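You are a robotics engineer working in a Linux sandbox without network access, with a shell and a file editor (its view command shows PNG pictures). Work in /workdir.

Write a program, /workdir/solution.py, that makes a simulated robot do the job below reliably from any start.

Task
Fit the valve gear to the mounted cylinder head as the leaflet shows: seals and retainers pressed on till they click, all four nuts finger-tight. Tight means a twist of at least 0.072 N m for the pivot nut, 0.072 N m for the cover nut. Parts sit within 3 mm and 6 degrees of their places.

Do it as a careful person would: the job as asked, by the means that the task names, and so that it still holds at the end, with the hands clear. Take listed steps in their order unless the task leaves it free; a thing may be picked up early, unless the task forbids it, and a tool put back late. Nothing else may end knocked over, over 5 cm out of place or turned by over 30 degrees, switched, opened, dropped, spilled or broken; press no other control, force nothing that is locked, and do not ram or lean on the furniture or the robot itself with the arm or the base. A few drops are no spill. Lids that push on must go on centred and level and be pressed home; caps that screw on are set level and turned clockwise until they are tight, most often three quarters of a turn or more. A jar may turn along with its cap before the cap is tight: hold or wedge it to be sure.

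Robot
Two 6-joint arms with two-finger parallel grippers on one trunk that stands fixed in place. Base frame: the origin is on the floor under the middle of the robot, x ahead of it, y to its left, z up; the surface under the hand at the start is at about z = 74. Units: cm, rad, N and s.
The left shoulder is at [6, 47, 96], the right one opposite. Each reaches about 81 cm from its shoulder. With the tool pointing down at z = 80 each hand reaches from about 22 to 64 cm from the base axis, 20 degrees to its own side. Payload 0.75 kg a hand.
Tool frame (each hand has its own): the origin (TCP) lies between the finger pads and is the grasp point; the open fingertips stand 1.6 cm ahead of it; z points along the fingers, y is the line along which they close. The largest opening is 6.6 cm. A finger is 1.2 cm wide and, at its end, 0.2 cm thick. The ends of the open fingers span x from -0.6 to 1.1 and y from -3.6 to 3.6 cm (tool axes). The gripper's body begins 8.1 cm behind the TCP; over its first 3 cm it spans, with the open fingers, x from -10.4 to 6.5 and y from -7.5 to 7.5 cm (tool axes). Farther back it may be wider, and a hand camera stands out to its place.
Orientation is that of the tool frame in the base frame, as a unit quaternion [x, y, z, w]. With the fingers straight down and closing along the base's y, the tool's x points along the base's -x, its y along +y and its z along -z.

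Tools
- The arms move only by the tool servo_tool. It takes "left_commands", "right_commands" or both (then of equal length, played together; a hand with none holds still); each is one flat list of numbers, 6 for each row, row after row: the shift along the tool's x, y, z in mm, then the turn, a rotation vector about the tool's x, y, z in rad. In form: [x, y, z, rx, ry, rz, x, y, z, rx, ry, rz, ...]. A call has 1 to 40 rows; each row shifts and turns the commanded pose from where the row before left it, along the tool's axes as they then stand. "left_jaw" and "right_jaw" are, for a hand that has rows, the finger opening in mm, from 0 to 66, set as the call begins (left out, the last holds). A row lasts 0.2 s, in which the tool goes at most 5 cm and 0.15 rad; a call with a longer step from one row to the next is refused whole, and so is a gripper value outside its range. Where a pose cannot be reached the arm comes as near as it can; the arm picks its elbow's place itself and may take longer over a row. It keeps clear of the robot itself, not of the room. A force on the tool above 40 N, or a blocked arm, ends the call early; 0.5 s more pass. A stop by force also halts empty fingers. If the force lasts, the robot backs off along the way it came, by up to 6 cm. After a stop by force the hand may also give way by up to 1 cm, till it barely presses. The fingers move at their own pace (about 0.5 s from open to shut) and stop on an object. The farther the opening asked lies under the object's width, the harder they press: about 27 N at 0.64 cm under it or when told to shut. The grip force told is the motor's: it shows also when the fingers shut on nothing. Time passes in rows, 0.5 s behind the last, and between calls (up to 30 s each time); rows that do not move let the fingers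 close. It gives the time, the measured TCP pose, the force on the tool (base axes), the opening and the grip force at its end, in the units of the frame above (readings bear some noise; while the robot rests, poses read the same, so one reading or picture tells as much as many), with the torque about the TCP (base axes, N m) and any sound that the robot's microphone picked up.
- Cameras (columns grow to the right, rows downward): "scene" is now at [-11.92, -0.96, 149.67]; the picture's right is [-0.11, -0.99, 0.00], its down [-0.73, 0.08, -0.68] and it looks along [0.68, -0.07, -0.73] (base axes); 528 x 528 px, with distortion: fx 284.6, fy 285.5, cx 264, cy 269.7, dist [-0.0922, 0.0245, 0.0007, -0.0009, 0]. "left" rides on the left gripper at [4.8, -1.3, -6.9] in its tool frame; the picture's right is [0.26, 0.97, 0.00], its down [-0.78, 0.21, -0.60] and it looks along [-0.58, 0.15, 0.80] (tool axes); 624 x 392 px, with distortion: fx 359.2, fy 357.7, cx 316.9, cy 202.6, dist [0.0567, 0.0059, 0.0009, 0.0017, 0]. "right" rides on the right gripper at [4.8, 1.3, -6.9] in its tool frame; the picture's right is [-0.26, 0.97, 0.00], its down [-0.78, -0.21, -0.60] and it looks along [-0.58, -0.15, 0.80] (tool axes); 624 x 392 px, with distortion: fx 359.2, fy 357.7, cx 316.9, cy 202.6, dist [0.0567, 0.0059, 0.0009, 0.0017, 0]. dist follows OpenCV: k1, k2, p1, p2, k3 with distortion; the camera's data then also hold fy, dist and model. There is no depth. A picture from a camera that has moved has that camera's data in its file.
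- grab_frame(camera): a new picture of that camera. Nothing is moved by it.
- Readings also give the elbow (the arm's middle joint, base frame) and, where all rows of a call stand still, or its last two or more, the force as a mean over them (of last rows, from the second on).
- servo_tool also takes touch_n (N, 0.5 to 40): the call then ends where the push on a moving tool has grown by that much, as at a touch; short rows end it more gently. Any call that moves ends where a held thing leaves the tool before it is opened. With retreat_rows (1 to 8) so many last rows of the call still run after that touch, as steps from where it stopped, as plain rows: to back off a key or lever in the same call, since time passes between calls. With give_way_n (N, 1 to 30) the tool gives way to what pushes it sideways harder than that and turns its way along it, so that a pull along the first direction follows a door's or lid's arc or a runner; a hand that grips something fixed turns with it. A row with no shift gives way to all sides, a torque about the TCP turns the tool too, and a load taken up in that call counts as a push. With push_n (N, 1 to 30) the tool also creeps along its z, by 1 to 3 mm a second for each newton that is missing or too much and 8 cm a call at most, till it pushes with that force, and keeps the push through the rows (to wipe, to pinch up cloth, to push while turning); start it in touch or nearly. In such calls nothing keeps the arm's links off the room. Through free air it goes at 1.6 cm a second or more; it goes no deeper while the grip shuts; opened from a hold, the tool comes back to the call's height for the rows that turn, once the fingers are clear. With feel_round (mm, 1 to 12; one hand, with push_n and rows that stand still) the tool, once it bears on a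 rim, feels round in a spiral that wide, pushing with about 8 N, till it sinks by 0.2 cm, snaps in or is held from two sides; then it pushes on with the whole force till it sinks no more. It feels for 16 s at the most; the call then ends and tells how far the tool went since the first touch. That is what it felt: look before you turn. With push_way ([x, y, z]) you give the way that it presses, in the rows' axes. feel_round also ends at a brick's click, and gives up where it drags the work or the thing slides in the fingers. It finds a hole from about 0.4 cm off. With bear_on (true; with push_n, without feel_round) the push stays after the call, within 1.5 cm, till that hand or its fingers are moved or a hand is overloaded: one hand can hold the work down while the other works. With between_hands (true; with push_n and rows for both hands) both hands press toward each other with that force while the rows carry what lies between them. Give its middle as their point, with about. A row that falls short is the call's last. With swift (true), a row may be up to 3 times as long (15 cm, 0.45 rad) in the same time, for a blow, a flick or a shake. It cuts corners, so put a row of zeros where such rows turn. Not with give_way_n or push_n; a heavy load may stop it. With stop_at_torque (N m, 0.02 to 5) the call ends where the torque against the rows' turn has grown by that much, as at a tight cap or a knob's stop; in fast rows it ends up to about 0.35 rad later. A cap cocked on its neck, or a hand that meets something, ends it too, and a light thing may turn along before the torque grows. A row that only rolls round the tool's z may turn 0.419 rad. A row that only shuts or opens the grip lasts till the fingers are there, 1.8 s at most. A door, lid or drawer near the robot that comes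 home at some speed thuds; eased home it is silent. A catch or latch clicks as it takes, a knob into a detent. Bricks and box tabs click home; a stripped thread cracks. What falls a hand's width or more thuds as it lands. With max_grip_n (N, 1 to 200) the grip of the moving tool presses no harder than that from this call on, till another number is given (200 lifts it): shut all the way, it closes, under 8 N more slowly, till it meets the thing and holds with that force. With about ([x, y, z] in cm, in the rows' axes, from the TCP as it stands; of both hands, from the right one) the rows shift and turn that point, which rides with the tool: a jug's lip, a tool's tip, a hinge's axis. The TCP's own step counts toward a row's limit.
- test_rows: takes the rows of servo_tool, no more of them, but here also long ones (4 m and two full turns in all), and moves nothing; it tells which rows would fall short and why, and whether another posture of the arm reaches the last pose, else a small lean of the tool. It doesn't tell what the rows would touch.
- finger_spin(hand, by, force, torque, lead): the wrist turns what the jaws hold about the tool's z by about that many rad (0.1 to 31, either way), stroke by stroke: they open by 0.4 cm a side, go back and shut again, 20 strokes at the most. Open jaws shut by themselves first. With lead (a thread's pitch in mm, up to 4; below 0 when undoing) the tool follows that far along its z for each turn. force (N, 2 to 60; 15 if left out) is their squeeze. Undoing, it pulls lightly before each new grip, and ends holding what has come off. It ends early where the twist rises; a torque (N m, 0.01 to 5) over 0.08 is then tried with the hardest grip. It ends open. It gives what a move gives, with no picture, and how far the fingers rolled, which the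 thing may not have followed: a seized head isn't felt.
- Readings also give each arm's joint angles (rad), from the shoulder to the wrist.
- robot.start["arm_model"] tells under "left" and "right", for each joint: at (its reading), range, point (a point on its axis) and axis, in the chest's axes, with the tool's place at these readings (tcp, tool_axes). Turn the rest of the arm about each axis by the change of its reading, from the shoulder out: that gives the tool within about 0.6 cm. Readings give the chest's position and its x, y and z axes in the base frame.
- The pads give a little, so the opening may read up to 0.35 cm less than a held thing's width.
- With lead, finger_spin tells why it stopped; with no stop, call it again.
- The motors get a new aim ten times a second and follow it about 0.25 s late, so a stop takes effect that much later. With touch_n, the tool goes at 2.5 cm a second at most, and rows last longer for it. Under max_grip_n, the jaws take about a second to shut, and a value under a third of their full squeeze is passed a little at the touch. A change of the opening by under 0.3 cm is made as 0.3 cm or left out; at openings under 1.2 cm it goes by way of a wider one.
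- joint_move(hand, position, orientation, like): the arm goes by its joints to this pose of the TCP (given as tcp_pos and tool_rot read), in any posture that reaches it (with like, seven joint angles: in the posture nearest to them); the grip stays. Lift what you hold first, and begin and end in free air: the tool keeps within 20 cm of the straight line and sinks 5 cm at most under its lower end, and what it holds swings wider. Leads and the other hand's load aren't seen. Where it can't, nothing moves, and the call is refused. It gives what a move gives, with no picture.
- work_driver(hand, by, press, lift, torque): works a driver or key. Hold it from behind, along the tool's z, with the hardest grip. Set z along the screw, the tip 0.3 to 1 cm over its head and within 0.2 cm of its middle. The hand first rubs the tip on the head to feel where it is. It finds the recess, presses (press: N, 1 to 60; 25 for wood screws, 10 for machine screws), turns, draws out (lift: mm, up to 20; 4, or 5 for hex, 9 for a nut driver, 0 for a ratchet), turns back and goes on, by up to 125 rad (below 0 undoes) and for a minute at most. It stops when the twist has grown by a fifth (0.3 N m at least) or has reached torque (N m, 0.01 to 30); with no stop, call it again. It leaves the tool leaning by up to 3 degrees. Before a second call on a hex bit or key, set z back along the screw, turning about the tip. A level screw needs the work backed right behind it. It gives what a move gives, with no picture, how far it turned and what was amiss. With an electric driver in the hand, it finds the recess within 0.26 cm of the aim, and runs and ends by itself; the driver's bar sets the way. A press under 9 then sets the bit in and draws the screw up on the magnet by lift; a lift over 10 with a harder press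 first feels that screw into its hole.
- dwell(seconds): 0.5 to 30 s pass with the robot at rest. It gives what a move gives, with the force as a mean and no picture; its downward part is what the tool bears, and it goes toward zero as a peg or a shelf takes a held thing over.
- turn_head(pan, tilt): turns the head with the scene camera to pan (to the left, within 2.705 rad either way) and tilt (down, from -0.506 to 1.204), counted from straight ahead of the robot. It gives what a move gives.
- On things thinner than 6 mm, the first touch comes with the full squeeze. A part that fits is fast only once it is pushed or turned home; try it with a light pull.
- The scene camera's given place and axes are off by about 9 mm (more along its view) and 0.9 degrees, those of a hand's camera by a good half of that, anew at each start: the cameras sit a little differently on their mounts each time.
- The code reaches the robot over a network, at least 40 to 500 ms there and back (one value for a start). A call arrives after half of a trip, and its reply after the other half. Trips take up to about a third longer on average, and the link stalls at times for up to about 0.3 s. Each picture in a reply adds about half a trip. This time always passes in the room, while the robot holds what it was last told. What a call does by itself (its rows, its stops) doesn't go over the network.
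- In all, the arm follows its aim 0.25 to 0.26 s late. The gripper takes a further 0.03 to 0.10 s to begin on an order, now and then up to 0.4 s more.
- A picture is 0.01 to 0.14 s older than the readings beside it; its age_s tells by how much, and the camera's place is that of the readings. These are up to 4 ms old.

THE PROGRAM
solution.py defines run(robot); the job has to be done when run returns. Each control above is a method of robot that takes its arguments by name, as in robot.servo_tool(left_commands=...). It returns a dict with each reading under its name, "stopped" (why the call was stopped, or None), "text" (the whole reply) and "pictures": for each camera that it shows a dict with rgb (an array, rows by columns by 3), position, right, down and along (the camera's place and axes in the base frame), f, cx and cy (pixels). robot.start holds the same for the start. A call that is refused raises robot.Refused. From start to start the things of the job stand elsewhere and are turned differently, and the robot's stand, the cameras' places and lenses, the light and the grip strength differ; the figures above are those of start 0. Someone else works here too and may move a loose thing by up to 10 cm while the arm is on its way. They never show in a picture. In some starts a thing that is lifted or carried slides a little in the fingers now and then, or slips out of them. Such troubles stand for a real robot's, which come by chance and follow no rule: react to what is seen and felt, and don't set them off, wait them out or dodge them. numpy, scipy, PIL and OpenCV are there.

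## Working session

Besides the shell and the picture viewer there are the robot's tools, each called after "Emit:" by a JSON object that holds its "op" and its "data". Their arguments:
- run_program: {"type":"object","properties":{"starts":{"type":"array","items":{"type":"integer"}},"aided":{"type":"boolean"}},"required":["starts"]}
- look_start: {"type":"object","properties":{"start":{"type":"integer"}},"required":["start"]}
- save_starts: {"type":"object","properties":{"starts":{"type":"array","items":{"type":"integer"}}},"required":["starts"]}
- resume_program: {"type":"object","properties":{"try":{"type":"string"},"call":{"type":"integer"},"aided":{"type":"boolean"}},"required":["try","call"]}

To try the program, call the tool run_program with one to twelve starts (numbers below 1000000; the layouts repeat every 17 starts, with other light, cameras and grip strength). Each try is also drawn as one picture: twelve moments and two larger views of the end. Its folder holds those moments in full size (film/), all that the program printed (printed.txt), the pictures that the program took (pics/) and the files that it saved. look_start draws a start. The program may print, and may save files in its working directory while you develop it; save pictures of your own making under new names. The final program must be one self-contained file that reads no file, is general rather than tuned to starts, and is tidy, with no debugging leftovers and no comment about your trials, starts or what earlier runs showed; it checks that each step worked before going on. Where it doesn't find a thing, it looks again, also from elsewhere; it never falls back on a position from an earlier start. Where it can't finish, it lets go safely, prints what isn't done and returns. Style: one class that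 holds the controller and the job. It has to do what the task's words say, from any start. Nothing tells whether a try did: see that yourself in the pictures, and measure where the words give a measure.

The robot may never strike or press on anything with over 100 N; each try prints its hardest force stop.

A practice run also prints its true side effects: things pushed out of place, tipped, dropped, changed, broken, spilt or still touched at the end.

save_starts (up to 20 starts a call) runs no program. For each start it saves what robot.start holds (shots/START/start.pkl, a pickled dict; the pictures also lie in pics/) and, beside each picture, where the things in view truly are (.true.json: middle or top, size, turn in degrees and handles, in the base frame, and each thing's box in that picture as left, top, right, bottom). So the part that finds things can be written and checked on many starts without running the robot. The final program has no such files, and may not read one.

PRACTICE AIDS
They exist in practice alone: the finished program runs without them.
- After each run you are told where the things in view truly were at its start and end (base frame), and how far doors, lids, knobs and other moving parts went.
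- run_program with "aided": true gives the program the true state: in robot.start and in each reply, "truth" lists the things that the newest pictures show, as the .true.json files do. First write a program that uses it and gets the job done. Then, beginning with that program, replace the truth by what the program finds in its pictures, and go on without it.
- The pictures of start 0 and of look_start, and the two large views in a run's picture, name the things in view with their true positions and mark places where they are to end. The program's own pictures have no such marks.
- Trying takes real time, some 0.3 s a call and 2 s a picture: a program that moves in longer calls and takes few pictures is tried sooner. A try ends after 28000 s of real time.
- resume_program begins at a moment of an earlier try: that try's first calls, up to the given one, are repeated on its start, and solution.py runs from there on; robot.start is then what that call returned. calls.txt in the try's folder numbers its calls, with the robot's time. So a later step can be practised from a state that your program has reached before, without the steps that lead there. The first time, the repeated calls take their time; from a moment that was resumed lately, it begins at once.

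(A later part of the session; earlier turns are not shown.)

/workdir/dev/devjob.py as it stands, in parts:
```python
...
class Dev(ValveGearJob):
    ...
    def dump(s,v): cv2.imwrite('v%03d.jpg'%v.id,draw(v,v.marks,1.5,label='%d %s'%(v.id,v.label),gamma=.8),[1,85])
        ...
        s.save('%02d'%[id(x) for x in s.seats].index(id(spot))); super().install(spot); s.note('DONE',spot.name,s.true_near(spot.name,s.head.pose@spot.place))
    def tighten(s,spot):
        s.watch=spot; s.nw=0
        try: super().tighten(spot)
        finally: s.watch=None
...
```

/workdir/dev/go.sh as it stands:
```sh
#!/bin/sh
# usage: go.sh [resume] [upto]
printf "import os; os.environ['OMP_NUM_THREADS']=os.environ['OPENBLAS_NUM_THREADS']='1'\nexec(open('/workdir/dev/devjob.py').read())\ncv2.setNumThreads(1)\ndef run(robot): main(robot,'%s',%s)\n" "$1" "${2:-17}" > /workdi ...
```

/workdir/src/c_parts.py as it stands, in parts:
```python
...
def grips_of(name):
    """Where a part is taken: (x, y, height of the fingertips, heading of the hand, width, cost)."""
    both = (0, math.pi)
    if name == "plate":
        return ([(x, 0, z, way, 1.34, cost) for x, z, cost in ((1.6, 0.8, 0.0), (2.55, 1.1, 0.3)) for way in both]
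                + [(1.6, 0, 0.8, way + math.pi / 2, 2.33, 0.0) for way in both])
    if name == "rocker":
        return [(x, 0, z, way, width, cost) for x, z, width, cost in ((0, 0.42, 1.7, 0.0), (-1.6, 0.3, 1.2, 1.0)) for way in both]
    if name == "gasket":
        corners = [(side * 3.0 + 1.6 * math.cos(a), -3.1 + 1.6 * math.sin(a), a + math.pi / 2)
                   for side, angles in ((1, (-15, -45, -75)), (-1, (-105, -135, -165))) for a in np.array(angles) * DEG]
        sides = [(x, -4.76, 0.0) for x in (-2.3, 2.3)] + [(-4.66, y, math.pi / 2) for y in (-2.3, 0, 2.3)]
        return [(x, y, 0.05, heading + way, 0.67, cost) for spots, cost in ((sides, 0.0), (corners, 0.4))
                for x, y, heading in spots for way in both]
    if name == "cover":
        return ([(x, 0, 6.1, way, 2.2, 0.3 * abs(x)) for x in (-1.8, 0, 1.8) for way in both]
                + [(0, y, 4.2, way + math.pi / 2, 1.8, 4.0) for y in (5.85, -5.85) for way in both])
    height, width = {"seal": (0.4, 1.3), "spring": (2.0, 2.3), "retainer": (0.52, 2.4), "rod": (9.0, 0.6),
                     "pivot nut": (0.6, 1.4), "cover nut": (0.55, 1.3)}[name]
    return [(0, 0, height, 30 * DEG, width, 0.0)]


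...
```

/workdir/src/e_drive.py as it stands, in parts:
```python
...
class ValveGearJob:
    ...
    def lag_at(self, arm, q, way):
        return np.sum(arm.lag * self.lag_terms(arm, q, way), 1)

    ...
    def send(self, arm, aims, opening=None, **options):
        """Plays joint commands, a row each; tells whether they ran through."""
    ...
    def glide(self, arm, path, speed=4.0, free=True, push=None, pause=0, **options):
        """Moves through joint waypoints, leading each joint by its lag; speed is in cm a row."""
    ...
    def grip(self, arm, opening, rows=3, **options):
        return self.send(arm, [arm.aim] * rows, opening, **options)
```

View /workdir/dev/a.png

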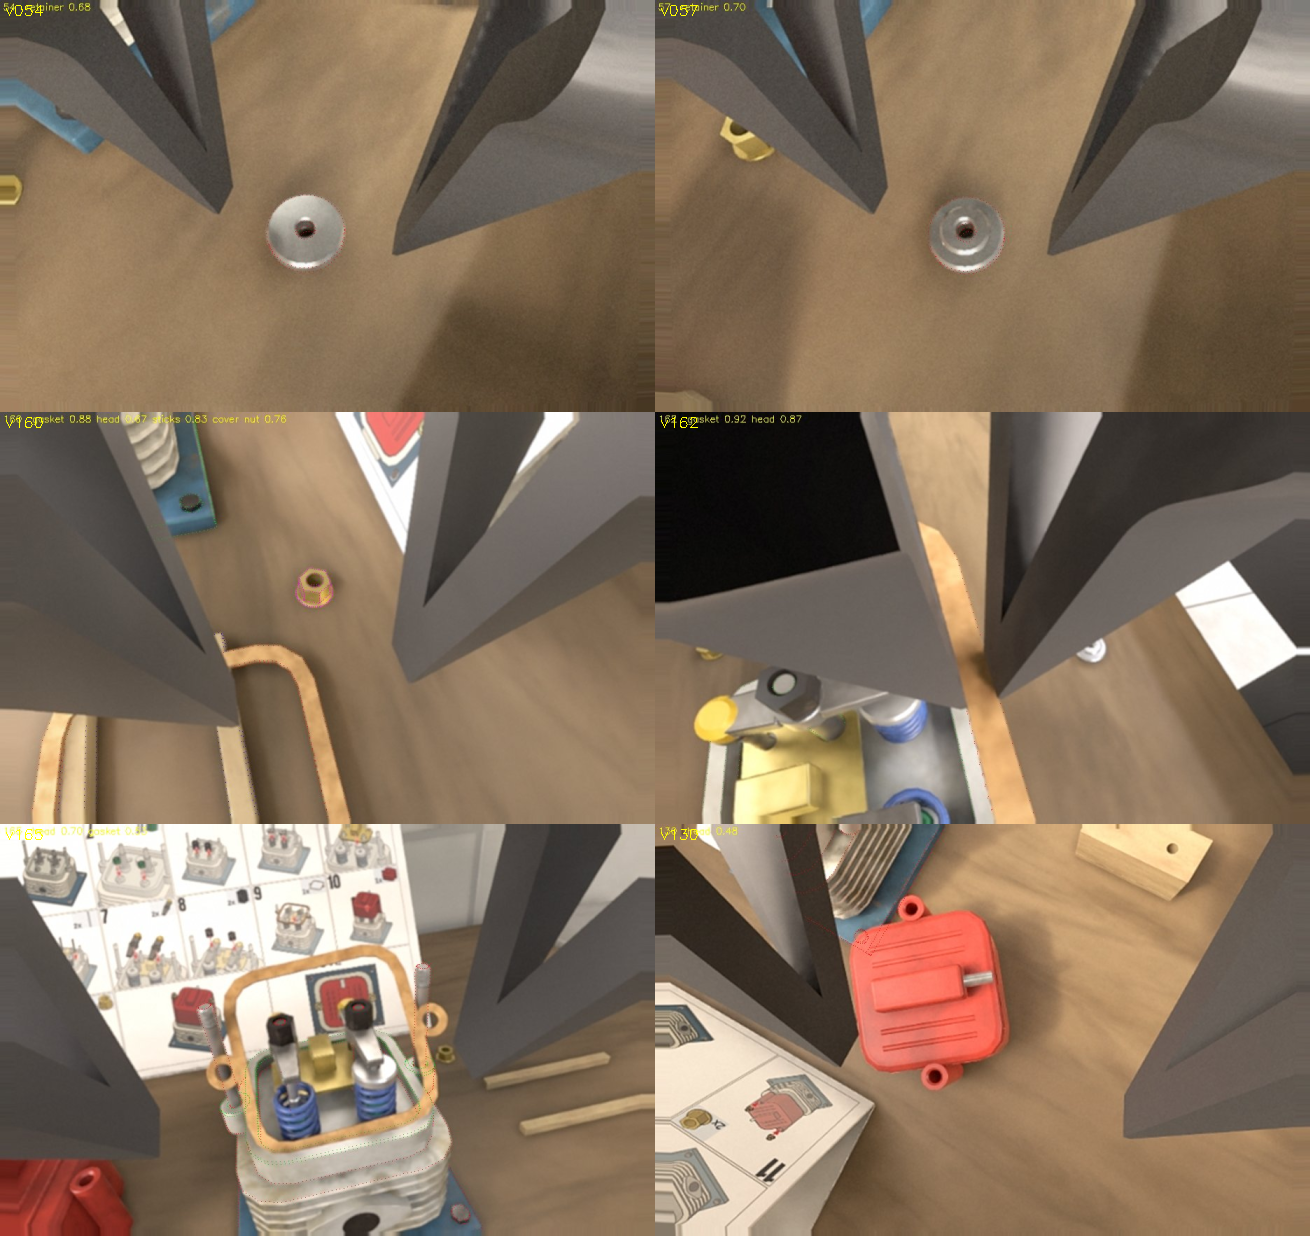

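```bash
cd /workdir/runs && sed -n '/^624 /,/PLAN plate/p' 019_start34/log.txt | grep -v "head score\|CHECK" | cut -c1-185; grep -E "DONE|INSPECT" 019_start34/log.txt | tail -22 | cut -c1-175
```

```text
624 #302 TROUBLE the fingers missed the retainer
628 #304 PLAN retainer [31.16  8.95] right t15 A c1.6 at[0. 0.] h78>50 
630 #306   v72 retainer score 0.69 len 82 sur 0.8 mm [ 0.7  1.  -2.1] deg [ 0.8  1.2 -0.1]
632 #308   v73 retainer score 0.68 len 105 sur 2.3 mm [ 0.6  1.3 -2.9] deg [ 1.1  1.1 -0.4]
636 #311 gripped retainer 2.25 26.8
640 #314   v74 retainer score 0.63 len 83 sur 2.4 mm [ 0.9  1.  -2. ] deg [ 0.2 -0.2 -0. ]
642 #316   v75 retainer score 0.67 len 83 sur 1.3 mm [ 0.7  0.6 -0.8] deg [ 0.7 -0.5 -0.1]
644 #317     over 12.30 mm [-0.   0.1] z 12.48 deg [-0.2  0.1  0. ] F [-6. -9. -2.] w 2.25
647 #320   v76 retainer score 0.70 len 75 sur 1.0 mm [ 0.2  0.  -0.5] deg [-1.2  0.8  0. ]
647 #320     past mm [-0.2 -0.5] z 11.48 deg [-1.1  0.8  0.1] F [2. 2. 3.] w 2.24 TRUE [-2.2  2.2 11.9] yaw -121 tilt 177
658 #328     press 5 [-0.16  0.17 -1.15] [ 6.   5.7 13.1] 1.47
659 #329     press 10 [-0.24  0.09 -1.25] [ 1.4  1.9 16.6] 1.47
660 #330     press 15 [-0.23  0.2  -1.49] [ 3.7  4.  22. ] 1.47
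660 #331   !! servo_tool ['stopped in row 1 (right hand): the force on the tool passed its limit at 40 N (the readings are from after the stop); the commanded pose is now the measured o
666 #335   !! servo_tool ['heard: thud']
668 #336 INSPECT v77 retainer score 0.50 sure 0.55 len 50 seat 0.55 other 0.44 [-2.34  2.15 10.98] yaw 20 tilt 0 True TRUE [-15.3  -6.6   0. ] yaw -109 tilt 180
671 #338 INSPECT v78 retainer score 0.53 sure 0.58 len 51 seat 0.58 other 0.47 [-2.37  2.14 10.84] yaw 20 tilt 2 True TRUE [-15.3  -6.6   0. ] yaw -109 tilt 180
683 #347     press 5 [-2.4  -3.1  -7.67] [-2.5 -4.   9.1] 1.3
684 #348     press 10 [-2.71 -3.5  -7.79] [ 0.2 -0.4 13.9] 1.3
685 #349     press 15 [-2.64 -3.44 -7.96] [ 3.9  5.  23. ] 1.3
686 #350     press 20 [-2.44 -3.26 -8.07] [ 7.4 10.4 29.6] 1.3
687 #351     press 25 [-2.27 -2.92 -8.29] [ 6.7  9.3 35.8] 1.3
687 #352   !! servo_tool ['stopped in row 1 (right hand): the force on the tool passed its limit at 44 N (the readings are from after the stop); the commanded pose is now the measured o
695 #357 INSPECT v80 retainer score 0.45 sure 0.50 len 51 seat 0.50 other 0.44 [-2.35  2.19 10.96] yaw 20 tilt 1 True TRUE [-15.3  -6.6   0. ] yaw -109 tilt 180
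698 #359 INSPECT v81 retainer score 0.53 sure 0.58 len 49 seat 0.58 other 0.44 [-2.27  2.14 11.02] yaw 20 tilt 2 True TRUE [-15.3  -6.6   0. ] yaw -109 tilt 180
698 #359 DONE retainer TRUE [-15.3  -6.6   0. ] yaw -109 tilt 180
698 #359 PLAN retainer [ 23.76 -36.78] right t20 B c0.5 at[0. 0.] h-160>30 
702 #361   v82 retainer score 0.78 len 87 sur 1.3 mm [1.8 3.8 2.3] deg [-0.2 -2.8  0.5]
702 #361   v82 rocker score 0.76 len 63 sur 0.6 mm [1.4 4.1 0.1] deg [-0.1 -0.4  0.4]
704 #363   v83 retainer score 0.74 len 110 sur 0.8 mm [0.  0.2 1.3] deg [-0.3  0.3 -0. ]
712 #370 gripped retainer 2.27 27.2
720 #373   v84 retainer score 0.65 len 96 sur 0.6 mm [-0.   0.   0.4] deg [ 0.   0.4 -0.1]
722 #375   v85 retainer score 0.65 len 97 sur 0.3 mm [ 0.  -0.   0.2] deg [-0.1 -0.  -0.1]
727 #380     over 12.30 mm [-1.1 -1.6] z 12.38 deg [-0.3  0.4 -0. ] F [ 0. -1. -2.] w 2.27
730 #383   v86 retainer score 0.63 len 93 sur 0.4 mm [-0.1 -0.  -0.1] deg [-0.3  0.6 -0. ]
730 #383     past mm [ 0.1 -0.4] z 11.75 deg [-0.2  0.6 -0. ] F [1. 3. 3.] w 2.27 TRUE [-2.2 -2.2 11.8] yaw -142 tilt 0
741 #391     press 5 [-0.07 -0.49  0.06] [3.2 4.  9.8] 1.26
742 #392     press 10 [-0.28 -0.7  -0.71] [ 5.4  7.  19.2] 1.23
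743 #393     press 15 [-0.4  -0.67 -0.8 ] [ 7.4  8.3 22. ] 1.23
743 #394   !! servo_tool ['heard: snap']
744 #394     press 20 [-0.62 -1.07 -1.65] [ 5.4  5.3 26.3] 1.26
748 #396 DONE retainer TRUE [-2.2 -2.2 11.1] yaw -143 tilt 0
748 #396 PLAN plate [ 32.17 -31.39] right t15 B c1.1 at[2.6 0. ] h-90>0 
824 #445 INSPECT v96 plate score 0.72 sure 0.72 len 124 seat 0.51 other 0.72 [0.46 0.04 9.84] yaw 0 tilt 9 False TRUE [0.59 0.1  9.3 ] yaw 0 tilt 10
882 #479 INSPECT v103 plate score 0.82 sure 0.87 len 85 seat 0.87 other 0.50 [ 0.41 -0.02  9.35] yaw -1 tilt 0 True TRUE [0.49 0.   9.4 ] yaw 0 tilt 0
882 #479 DONE plate TRUE [0.49 0.   9.4 ] yaw 0 tilt 0
947 #514 INSPECT v110 rod score 0.80 sure 0.85 len 20 seat 0.85 other 0.68 [2.8  2.19 1.49] yaw -110 tilt 0 True TRUE [2.9 2.2 1.6] yaw 154 tilt 0
947 #514 DONE rod TRUE [2.9 2.2 1.6] yaw 154 tilt 0
1011 #553 INSPECT v117 rod score 0.77 sure 0.82 len 28 seat 0.82 other 0.64 [ 2.77 -2.25  1.49] yaw 90 tilt 1 True TRUE [ 2.9 -2.1  1.6] yaw 41 tilt 0
1011 #553 DONE rod TRUE [ 2.9 -2.1  1.6] yaw 41 tilt 0
1049 #579 INSPECT v123 rocker score 0.76 sure 0.81 len 116 seat 0.81 other 0.41 [ 0.48  2.2  12.06] yaw 3 tilt 1 True TRUE [ 0.5  2.2 12.1] yaw 1 tilt 0
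1049 #579 DONE rocker TRUE [ 0.5  2.2 12.1] yaw 1 tilt 0
1091 #609 INSPECT v129 rocker score 0.73 sure 0.78 len 103 seat 0.78 other 0.50 [ 0.4  -2.21 12.05] yaw -2 tilt 2 True TRUE [ 0.4 -2.2 12.1] yaw 0 tilt 1
1091 #609 DONE rocker TRUE [ 0.4 -2.2 12.1] yaw 0 tilt 1
1142 #638 INSPECT v135 pivot nut score 0.88 sure 0.88 len 52 seat 0.59 other 0.88 [ 0.4   2.18 13.65] yaw -110 tilt 0 False TRUE [ 0.5  2.2 13.8] yaw 70 tilt 0
1428 #759 INSPECT v137 pivot nut score 0.83 sure 0.87 len 52 seat 0.87 other 0.46 [ 0.4   2.2  12.95] yaw -92 tilt 0 True TRUE [ 0.5  2.2 13.1] yaw 149 tilt 0
1463 #778 INSPECT v139 pivot nut score 0.81 sure 0.86 len 43 seat 0.86 other 0.48 [ 0.4   2.22 12.93] yaw -72 tilt 1 True TRUE [ 0.5  2.2 13. ] yaw 106 tilt 0
1463 #778 DONE pivot nut TRUE [ 0.5  2.2 13. ] yaw 106 tilt 0
1552 #822 INSPECT v148 pivot nut score 0.90 sure 0.90 len 51 seat 0.50 other 0.90 [ 0.44 -2.18 13.64] yaw 58 tilt 0 False TRUE [ 0.5 -2.2 13.8] yaw -180 tilt 0
1850 #959 INSPECT v150 pivot nut score 0.79 sure 0.84 len 44 seat 0.84 other 0.47 [ 0.39 -2.22 12.96] yaw 48 tilt 0 True TRUE [ 0.5 -2.2 13. ] yaw -134 tilt 0
1893 #982 INSPECT v152 pivot nut score 0.84 sure 0.89 len 51 seat 0.89 other 0.37 [ 0.42 -2.19 12.91] yaw 91 tilt 0 True TRUE [ 0.5 -2.2 13. ] yaw -150 tilt 0
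1930 #1001 INSPECT v154 pivot nut score 0.87 sure 0.92 len 50 seat 0.92 other 0.48 [ 0.41 -2.2  12.94] yaw 142 tilt 0 True TRUE [ 0.5 -2.2 13. ] yaw -157 tilt 0
1930 #1001 DONE pivot nut TRUE [ 0.5 -2.2 13. ] yaw -157 tilt 0
2022 #1046 INSPECT v165 gasket score 0.53 sure 0.58 len 288 seat 0.58 other 0.44 [-0.06  0.02  9.25] yaw -0 tilt 1 True TRUE [-0.9 -0.1 12.9] yaw 180 tilt 50
2022 #1046 DONE gasket TRUE [-0.9 -0.1 12.9] yaw 180 tilt 50
```

```bash
cd /workdir && python3 - <<'E'
import re
def sub(f,a,b,n=1):
    s=open(f).read(); assert a in s,(f,a); open(f,'w').write(s.replace(a,b) if n==0 else s.replace(a,b,n))
# lower grips
sub('src/c_parts.py','''{"seal": (0.4, 1.3), "spring": (2.0, 2.3), "retainer": (0.52, 2.4), "rod": (9.0, 0.6),
                     "pivot nut": (0.6, 1.4), "cover nut": (0.55, 1.3)}''','''{"seal": (0.25, 1.3), "spring": (1.9, 2.3), "retainer": (0.28, 2.4), "rod": (9.0, 0.6),
                     "pivot nut": (0.35, 1.4), "cover nut": (0.42, 1.3)}''')
sub('src/c_parts.py','((0, 0.42, 1.7, 0.0), (-1.6, 0.3, 1.2, 1.0))','((0, 0.22, 1.7, 0.0), (-1.6, 0.15, 1.2, 1.0))')
sub('src/c_parts.py','((1.6, 0.8, 0.0), (2.55, 1.1, 0.3))','((1.6, 0.7, 0.0), (2.55, 0.9, 0.3))')
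sub('src/c_parts.py','[(1.6, 0, 0.8, way','[(1.6, 0, 0.7, way')
sub('src/c_parts.py','[(x, y, 0.05, heading + way','[(x, y, -0.1, heading + way')
sub('src/e_drive.py','''        return self.send(arm, [arm.aim] * rows, opening, **options)''','''        """Sets the fingers, with each joint commanded so that it stays where it is."""
        return self.send(arm, [arm.q + self.lag_at(arm, arm.q, np.zeros(6))] * rows, opening, **options)''')
sub('dev/devjob.py','''    def tighten(s,spot):''','''    def glide(s,arm,path,speed=4.0,free=True,push=None,pause=0,**o):
        q0,a0,t0,lag=arm.q.copy(),arm.aim.copy(),s.reply['clock'],arm.lag.copy(); r=super().glide(arm,path,speed,free,push,pause,**o)
        pickle.dump(dict(arm=arm.name,q0=q0,a0=a0,path=np.array(path),aim=arm.aim,q1=arm.q,way=arm.way,free=free and push is None,ok=r,t0=t0,t1=s.reply['clock'],lag=lag,synced=arm.synced,holds=arm.holds and arm.holds.thing.name,by=sys._getframe(2).f_code.co_name,links=vars(arm.links)),open('moves.pkl','ab')); return r
    def tighten(s,spot):''')
E
dev/go.sh "" 9
```

```text
(no output)
```

Emit:
{"op": "run_program", "data": {"starts": [29,30,23,19], "aided": true}}

```text
start 29: the program ran to its end; ended at 1208 s after 636 calls; force stops 1, the hardest at 50 N; side effects: none; picture: runs/023_start29/film.png
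truly, at the start (base frame, cm): valve spring middle [44.8, 32.6, 75.5], turned 176.0 degrees; push rod middle [35.5, 26.0, 79.8], turned -90.0 degrees; rocker arm middle [27.3, -19.2, 74.5], turned -78.0 degrees; valve spring middle [33.4, -5.1, 75.5], turned 73.0 degrees; push rod middle [35.5, 22.0, 79.8], turned -90.0 degrees; rocker arm middle [32.6, 9.6, 74.5], turned 161.0 degrees; guide plate middle [39.5, -31.6, 74.8], turned 19.0 degrees; cork gasket middle [48.1, -18.8, 74.9], turned -94.0 degrees; rocker cover middle [53.1, 17.1, 77.5], turned 85.0 degrees; stem seal middle [43.4, 26.2, 74.4], turned 132.0 degrees; stem seal middle [34.1, -20.9, 74.4], turned 147.0 degrees; spring retainer middle [27.0, -11.9, 74.4], turned 138.0 degrees; spring retainer middle [33.9, 1.8, 74.4], turned -38.0 degrees; pivot nut middle [25.5, 27.3, 74.6], turned -61.0 degrees; cover nut middle [43.8, 19.5, 74.5], turned 121.0 degrees; cover nut middle [35.6, 16.9, 74.5], turned -124.0 degrees
truly, at the end (base frame, cm): valve spring middle [42.8, 4.2, 83.9], turned 2.0 degrees; push rod middle [47.9, 4.2, 81.0], turned 95.0 degrees; rocker arm middle [27.3, -19.2, 74.5], turned -78.0 degrees; valve spring middle [42.8, -0.2, 83.9], turned 128.0 degrees; push rod middle [47.8, -0.3, 81.0], turned 26.0 degrees; rocker arm middle [32.6, 9.6, 74.5], turned 161.0 degrees; guide plate middle [46.6, 2.0, 84.2], turned -90.0 degrees; cork gasket middle [48.1, -18.8, 74.9], turned -94.0 degrees; rocker cover middle [53.1, 17.1, 77.5], turned 85.0 degrees; stem seal middle [42.8, 4.2, 83.4], turned -60.0 degrees; stem seal middle [42.8, -0.2, 83.4], turned -64.0 degrees; spring retainer middle [42.8, -0.2, 85.6], turned -91.0 degrees; spring retainer middle [42.8, 4.2, 85.6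], turned -177.0 degrees; pivot nut middle [25.5, 27.3, 74.6], turned -61.0 degrees; orange banded socket middle [26.3, -50.5, 75.5], turned -90.0 degrees; bronze bush middle [33.5, 45.0, 74.6], turned -90.0 degrees
the plate is no longer where it was; trying again
the plate does not go on; trying again
the plate does not go on; trying again

start 30: the program ran to its end; ended at 705 s after 379 calls; force stops 0; side effects: none; picture: runs/023_start30/film.png
truly, at the start (base frame, cm): valve spring middle [36.3, 4.8, 75.5], turned -177.0 degrees; push rod middle [40.5, 31.0, 79.8], turned -90.0 degrees; rocker arm middle [62.6, -16.7, 74.5], turned 6.0 degrees; valve spring middle [49.5, -1.7, 75.5], turned -79.0 degrees; push rod middle [40.5, 27.0, 79.8], turned -90.0 degrees; rocker arm middle [37.4, -27.8, 74.5], turned 175.0 degrees; guide plate middle [33.8, -6.0, 74.8], turned -93.0 degrees; cork gasket middle [53.5, -12.4, 74.9], turned -92.0 degrees; rocker cover middle [55.2, 21.6, 77.5], turned -173.0 degrees; stem seal middle [54.3, -2.6, 74.4], turned -68.0 degrees; spring retainer middle [40.1, -1.5, 74.4], turned -5.0 degrees; spring retainer middle [35.7, 10.8, 74.4], turned 2.0 degrees; pivot nut middle [34.1, 18.0, 74.6], turned -108.0 degrees; pivot nut middle [34.6, 29.3, 74.6], turned 127.0 degrees; cover nut middle [41.4, -5.7, 74.5], turned 28.0 degrees; cover nut middle [45.5, -18.0, 74.5], turned 176.0 degrees
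truly, at the end (base frame, cm): valve spring middle [47.8, 9.2, 83.9], turned 39.0 degrees; push rod middle [52.9, 9.3, 81.0], turned 96.0 degrees; rocker arm middle [62.6, -16.7, 74.5], turned 6.0 degrees; valve spring middle [47.8, 4.8, 83.9], turned -148.0 degrees; push rod middle [52.9, 4.9, 81.0], turned 29.0 degrees; rocker arm middle [37.4, -27.8, 74.5], turned 175.0 degrees; guide plate middle [51.6, 7.0, 84.2], turned -90.0 degrees; cork gasket middle [53.5, -12.4, 74.9], turned -92.0 degrees; rocker cover middle [55.2, 21.6, 77.5], turned -173.0 degrees; stem seal middle [47.8, 9.2, 83.4], turned 66.0 degrees; stem seal middle [47.8, 4.8, 83.4], turned -103.0 degrees; spring retainer middle [47.8, 4.8, 85.6], turned 4.0 degrees; spring retainer middle [47.8, 9.2, 85.6], turned -57.0 degrees; cover nut middle [45.5, -18.0, 74.5], turned 176.0 degrees; orange banded socket middle [31.3, -45.5, 75.5], turned -90.0 degrees; green banded socket middle [31.3, -51.1, 75.5], turned -90.0 degrees

start 23: the program ran to its end; ended at 858 s after 489 calls; force stops 4, the hardest at 43 N; side effects: none; picture: runs/023_start23/film.png
truly, at the start (base frame, cm): valve spring middle [52.9, 32.7, 75.5], turned 33.0 degrees; push rod middle [40.5, 46.0, 79.8], turned -90.0 degrees; rocker arm middle [31.2, 27.2, 74.5], turned -151.0 degrees; valve spring middle [30.6, 37.1, 75.5], turned -74.0 degrees; push rod middle [40.5, 42.0, 79.8], turned -90.0 degrees; rocker arm middle [47.3, -10.3, 74.5], turned -139.0 degrees; guide plate middle [38.4, -9.5, 74.8], turned -88.0 degrees; cork gasket middle [58.1, 0.6, 74.7], turned -92.0 degrees; rocker cover middle [56.7, 52.5, 77.5], turned -77.0 degrees; stem seal middle [45.1, 2.9, 74.4], turned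 141.0 degrees; stem seal middle [46.5, 8.7, 74.4], turned -151.0 degrees; spring retainer middle [41.0, 23.2, 74.4], turned -93.0 degrees; spring retainer middle [35.7, 13.3, 74.4], turned -30.0 degrees; pivot nut middle [31.8, 33.1, 74.6], turned -95.0 degrees; pivot nut middle [53.6, 41.3, 74.6], turned -62.0 degrees; cover nut middle [59.4, 37.9, 74.5], turned 18.0 degrees
truly, at the end (base frame, cm): valve spring middle [47.8, 19.8, 83.9], turned -95.0 degrees; push rod middle [52.8, 24.2, 81.0], turned -40.0 degrees; rocker arm middle [31.2, 27.2, 74.5], turned -151.0 degrees; valve spring middle [47.8, 24.2, 83.9], turned 125.0 degrees; push rod middle [52.8, 19.8, 81.0], turned 117.0 degrees; rocker arm middle [47.3, -10.3, 74.5], turned -139.0 degrees; guide plate middle [51.6, 22.0, 84.2], turned -90.0 degrees; cork gasket middle [58.1, 0.6, 74.7], turned -92.0 degrees; rocker cover middle [56.7, 52.5, 77.5], turned -77.0 degrees; stem seal middle [47.8, 19.8, 83.5], turned -75.0 degrees; stem seal middle [47.8, 24.2, 83.5], turned -100.0 degrees; spring retainer middle [47.8, 24.2, 85.6], turned 81.0 degrees; spring retainer middle [47.8, 19.8, 85.6], turned -151.0 degrees; black banded socket middle [31.3, -41.7, 75.5], turned -90.0 degrees; green banded socket middle [31.3, -36.1, 75.5], turned -90.0 degrees; white banded socket middle [36.7, -44.5, 75.5], turned -90.0 degrees
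the seal does not go on; trying again
the retainer is no longer where it was; trying again

start 19: the program ran to its end; ended at 719 s after 394 calls; force stops 0; side effects: none; picture: runs/023_start19/film.png
truly, at the start (base frame, cm): valve spring middle [42.4, 9.1, 75.5], turned -89.0 degrees; push rod middle [45.5, 26.0, 79.8], turned -90.0 degrees; rocker arm middle [37.8, 4.5, 74.5], turned -4.0 degrees; valve spring middle [41.9, -7.3, 75.5], turned 105.0 degrees; push rod middle [45.5, 22.0, 79.8], turned -90.0 degrees; rocker arm middle [51.4, -30.7, 74.5], turned -79.0 degrees; guide plate middle [41.8, -31.5, 74.8], turned 102.0 degrees; cork gasket middle [57.5, -20.3, 74.8], turned -90.0 degrees; rocker cover middle [55.2, 30.9, 77.5], turned 113.0 degrees; stem seal middle [44.3, 14.4, 74.4], turned -127.0 degrees; stem seal middle [45.9, -23.6, 74.4], turned -63.0 degrees; spring retainer middle [45.8, -17.8, 74.4], turned 3.0 degrees; spring retainer middle [50.0, 16.3, 74.4], turned -53.0 degrees; pivot nut middle [34.1, 22.8, 74.6], turned -113.0 degrees; pivot nut middle [55.4, 14.8, 74.6], turned -173.0 degrees; cover nut middle [48.1, -5.7, 74.5], turned 26.0 degrees
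truly, at the end (base frame, cm): valve spring middle [52.8, 4.2, 83.9], turned -176.0 degrees; push rod middle [57.8, 4.2, 81.0], turned 55.0 degrees; rocker arm middle [37.8, 4.5, 74.5], turned -4.0 degrees; valve spring middle [52.8, -0.2, 83.9], turned 146.0 degrees; push rod middle [57.9, -0.2, 81.0], turned 20.0 degrees; rocker arm middle [51.4, -30.7, 74.5], turned -79.0 degrees; guide plate middle [56.6, 2.0, 84.2], turned -89.0 degrees; cork gasket middle [57.5, -20.3, 74.8], turned -90.0 degrees; rocker cover middle [55.2, 30.9, 77.5], turned 113.0 degrees; stem seal middle [52.8, -0.2, 83.4], turned 105.0 degrees; spring retainer middle [52.8, -0.2, 85.6], turned -157.0 degrees; spring retainer middle [52.8, 4.2, 85.6], turned 88.0 degrees; pivot nut middle [34.1, 22.8, 74.6], turned -113.0 degrees; orange banded socket middle [36.3, -50.5, 75.5], turned -90.0 degrees; green banded socket middle [36.3, -56.1, 75.5], turned -90.0 degrees; pink banded socket middle [41.7, -53.3, 75.5], turned -90.0 degrees
```

```bash
cd /workdir; ls; wc -l src/*; ls runs | tail -20; cat dev/go.sh; cat dev/devjob.py
```

```text
dev
pics
runs
shots
solution.py
src
start0
   192 src/a_geom.py
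   199 src/b_view.py
   180 src/c_parts.py
    87 src/d_arm.py
   229 src/e_drive.py
   141 src/f_see.py
   285 src/g_plan.py
   356 src/h_act.py
   242 src/i_find.py
    91 src/j_job.py
  2002 total
016_start26
016_start3
016_start7
017_start12
018_start12
019_start19
019_start20
019_start22
019_start23
019_start28
019_start29
019_start30
019_start34
020_start29
021_start30
022_start30
023_start19
023_start23
023_start29
023_start30
#!/bin/sh
# usage: go.sh [resume] [upto]
printf "import os; os.environ['OMP_NUM_THREADS']=os.environ['OPENBLAS_NUM_THREADS']='1'\nexec(open('/workdir/dev/devjob.py').read())\ncv2.setNumThreads(1)\ndef run(robot): main(robot,'%s',%s)\n" "$1" "${2:-17}" > /workdir/solution.py
import sys,time,os; sys.path.insert(0,'/workdir/dev')
from common import *
load(globals(),['a_geom.py','b_view.py','c_parts.py','d_arm.py'])
exec(compile(''.join(open('/workdir/src/'+f).read() for f in sorted(os.listdir('/workdir/src')) if f[0]>='e' and f.endswith('.py')),'job','exec'))
NAME={'stem seal':'seal','valve spring':'spring','spring retainer':'retainer','guide plate':'plate','push rod':'rod','rocker arm':'rocker','pivot nut':'pivot nut','cork gasket':'gasket','rocker cover':'cover','cover nut':'cover nut'}
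def from_truth(t):
    n=NAME[t['name']]; yaw=(t['yaw']+90)*DEG; c=np.array(t['centre']); z=t['foot_top_z'][0]
    if n=='plate': c=c-level(yaw)*1.11
    if n=='gasket': z=c[2]-.1
    if n in('pivot nut','cover nut'): yaw=t['yaw']*DEG
    return n,pose([c[0],c[1],z],yaw)
class Loader(pickle.Unpickler):
    def find_class(s,m,n): return Record if n in('SimpleNamespace','Record') else super().find_class(m,n)
import types; sys.modules['rec']=types.ModuleType('rec'); sys.modules['rec'].Record=Record; Record.__module__='rec'
class Counting:
    def __init__(s,robot,job): s.r=robot; s.j=job; s.start=robot.start; s.Refused=getattr(robot,'Refused',KeyError)
    def __getattr__(s,name):
        def f(**kw):
            s.j.ncall+=1; r=getattr(s.r,name)(**kw); s.j.truth=r.get('truth') or s.j.truth; s.last=r
            extra=[l for l in r['text'].split('\n') if not l.startswith(('left_','right_','chest','head pan','clock','right joints','left joints','stops so far'))]
            if extra and name!='grab_frame': s.j.note('  !!',name,str(extra)[:170])
            return r
        return f
class Dev(ValveGearJob):
    npic=0; ncall=0; truth=(); head0=None; PICS=True
    def __init__(s,robot):
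        super().__init__(robot); s.robot=Counting(robot,s); s.truth=robot.start.get('truth',())
    def note(s,*a): print('%.0f #%d'%(s.reply['clock'],s.ncall),*[np.round(x,2) if isinstance(x,(float,np.ndarray)) else x for x in a],flush=True,file=open('log.txt','a'))
    def state(s,arm,tag):
        h=arm.holds; d=step_between(h.seated,inv(h.head)@s.tool(arm)@h.place); s.note('   ',tag,'mm',(d[:2]*10).round(1),'z',s.height(arm),'deg',np.degrees(d[3:]).round(1),'F',arm.force.round(0),'w',arm.opening,*([s.true_near(h.thing.name,s.tool(arm)@h.place)] if tag in('past','pulled') else []))
    def look(s,arm):
        v=super().look(arm); r=s.robot.last; s.npic+=1; v.id=s.npic; v.marks=[]; v.label=''; s.dump(v)
        if s.head0 is None and s.head: s.head0=np.array([*(np.round((s.head.pose[:2,3]-[0,2])/5)*5+[0,2]),74])
        d=dict(picture=dict(r['pictures'][arm.name]),hand=arm.name,q=v.q,opening=v.opening,pose=v.pose,mount=arm.mount,truth=r.get('truth'),holds=arm.holds and (arm.holds.thing.name,arm.holds.place),things=[(t.name,t.pose) for t in s.things],bench=arm.bench)
        pickle.dump(d,open('v%03d.pkl'%v.id,'wb'))
        return v
    def dump(s,v): cv2.imwrite('v%03d.jpg'%v.id,draw(v,v.marks,1.5,label='%d %s'%(v.id,v.label),gamma=.8),[1,85])
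    def mark(s,view,thing,f):
        if hasattr(view,'id'): view.marks.append(outline(view,thing.form,f.pose,s.blockers(view,thing)).pixels); view.label+=' %s %.2f'%(thing.name,f.score); s.dump(view)
    def search(s,view,thing,cover,*a,**k):
        f=super().search(view,thing,cover,*a,**k); d=step_between(thing.pose,f.pose); s.mark(view,thing,f)
        if hasattr(view,'id'): s.note('  v%d'%view.id,thing.name,'score %.2f len %d sur %.1f'%(f.score,f.length,f.surprise),'mm',(d[:3]*10).round(1),'deg',np.degrees(d[3:]).round(1))
        return f
    def true_near(s,name,place):
        c=[t for t in s.truth if NAME.get(t['name'])==name]
        if not c: return 'TRUE -'
        t=min(c,key=lambda t:norm(t['centre'][:2]-place[:2,3])); p=from_truth(t)[1]
        return 'TRUE %s yaw %d tilt %d'%((p[:3,3]-s.head0).round(2),np.degrees(yaw_of(p)),t['tilt'])
    def inspected(s,view,spot,head,fits,f):
        s.mark(view,spot.part,f); seat=max([g for g in fits if s.is_seated(spot,g.offset)],key=lambda g:g.sure,default=None); rest=max([g for g in fits if not s.is_seated(spot,g.offset)],key=lambda g:g.sure,default=None)
        s.note('INSPECT v%d'%view.id,spot.name,'score %.2f sure %.2f len %d'%(f.score,f.sure,f.length),'seat %.2f other %.2f'%(seat.sure if seat else 0,rest.sure if rest else 0),f.offset[:3,3],'yaw %.0f tilt %.0f'%(np.degrees(yaw_of(f.offset)),np.degrees(lean_of(f.offset))),s.is_seated(spot,f.offset),s.true_near(spot.name,s.head.pose@spot.place))
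    def show_plan(s,p,thing):
        over=p.hold.place[2,0]>0; hd=lambda P:round(np.degrees(bearing((P@p.hold.place)[:3,0]*(1 if over else -1))))
        s.note('PLAN',thing.name,thing.pose[:2,3],'%s t%d %s c%.1f at%s h%d>%d'%(p.arm.name,round(180-lean_of(p.hold.place)/DEG),'AB'[int(over)]+' skew'*(p.hold.span>p.hold.width),p.cost,apply(p.hold.place,[0,0,1.6])[:2].round(1),hd(p.start),hd(p.end)),'' if p.final else 'STAGE %s'%p.end[:2,3])
    def install(s,spot):
        if spot.done: return
        s.save('%02d'%[id(x) for x in s.seats].index(id(spot))); super().install(spot); s.note('DONE',spot.name,s.true_near(spot.name,s.head.pose@spot.place))
    def glide(s,arm,path,speed=4.0,free=True,push=None,pause=0,**o):
        q0,a0,t0,lag=arm.q.copy(),arm.aim.copy(),s.reply['clock'],arm.lag.copy(); r=super().glide(arm,path,speed,free,push,pause,**o)
        pickle.dump(dict(arm=arm.name,q0=q0,a0=a0,path=np.array(path),aim=arm.aim,q1=arm.q,way=arm.way,free=free and push is None,ok=r,t0=t0,t1=s.reply['clock'],lag=lag,synced=arm.synced,holds=arm.holds and arm.holds.thing.name,by=sys._getframe(2).f_code.co_name,links=vars(arm.links)),open('moves.pkl','ab')); return r
    def tighten(s,spot):
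        s.watch=spot; s.nw=0
        try: super().tighten(spot)
        finally: s.watch=None
    def send(s,arm,aims,opening=None,**o):
        r=super().send(arm,aims,opening,**o)
        if WATCH and getattr(s,'watch',None):
            s.nw+=1; T=inv(s.head.pose)@s.tool(arm); tip=apply(T,[0,0,1.6])
            s.note('      w','rows',len(aims),'tip',(tip-[*s.watch.place[:2,3],0]).round(2),'lean',round(180-lean_of(T)/DEG,1),'yaw',round(bearing(T[:3,0])/DEG),'F',arm.force.round(0),'w',arm.opening,arm.squeeze,s.true_near(s.watch.name,s.head.pose@s.watch.place))
            if s.nw<WATCH: s.look(arm); s.note('       pic',s.npic)
        return r
    def recover(s,spot):
        s.ntr=getattr(s,'ntr',0)+1; s.save('t%02d'%s.ntr)
        if s.ntr>LIMIT: raise SystemError('too many troubles')
        super().recover(spot)
    def save(s,tag):
        keep=[a.view for a in s.arms]
        for a in s.arms: a.view=Record(**{k:vars(a.view)[k] for k in('f','centre','size','valid')})
        d={k:v for k,v in vars(s).items() if k not in('robot','reply','clouds')}
        pickle.dump(d,open('ck_%s.pkl'%tag,'wb')); s.note('CHECKPOINT',tag,'call',s.ncall)
        for a,v in zip(s.arms,keep): a.view=v
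    @classmethod
    def resume(c,robot,path):
        s=c.__new__(c); vars(s).update(Loader(open(glob.glob(path)[0],'rb')).load()); s.robot=Counting(robot,s); s.reply=robot.start; s.ntr=0
        s.forms=part_forms(); s.clouds={n:cloud_of(f) for n,f in s.forms.items()}
        for t in s.things+[a.holds.thing for a in s.arms if a.holds]:
            if t.name!='stand': t.form=s.forms[t.name]
        return s
LIMIT=14; WATCH=0
def main(robot,resume=None,upto=17):
    import traceback
    J=Dev.resume(robot,'/workdir/runs/'+resume) if resume else Dev(robot)
    try:
        if not resume: J.get_ready(); J.survey(); J.note('THINGS',[(t.name,round(t.sure,2)) for t in J.things])
        elif '/ck_t' in resume: J.recover(next(x for x in J.seats if not x.done))
        for spot in J.seats[:upto]: J.install(spot)
        for arm in J.arms: J.park(arm)
        J.note('FINISHED')
    except Exception: J.note('FAILED',traceback.format_exc()[-700:])
    J.note('cpu',time.process_time())
```

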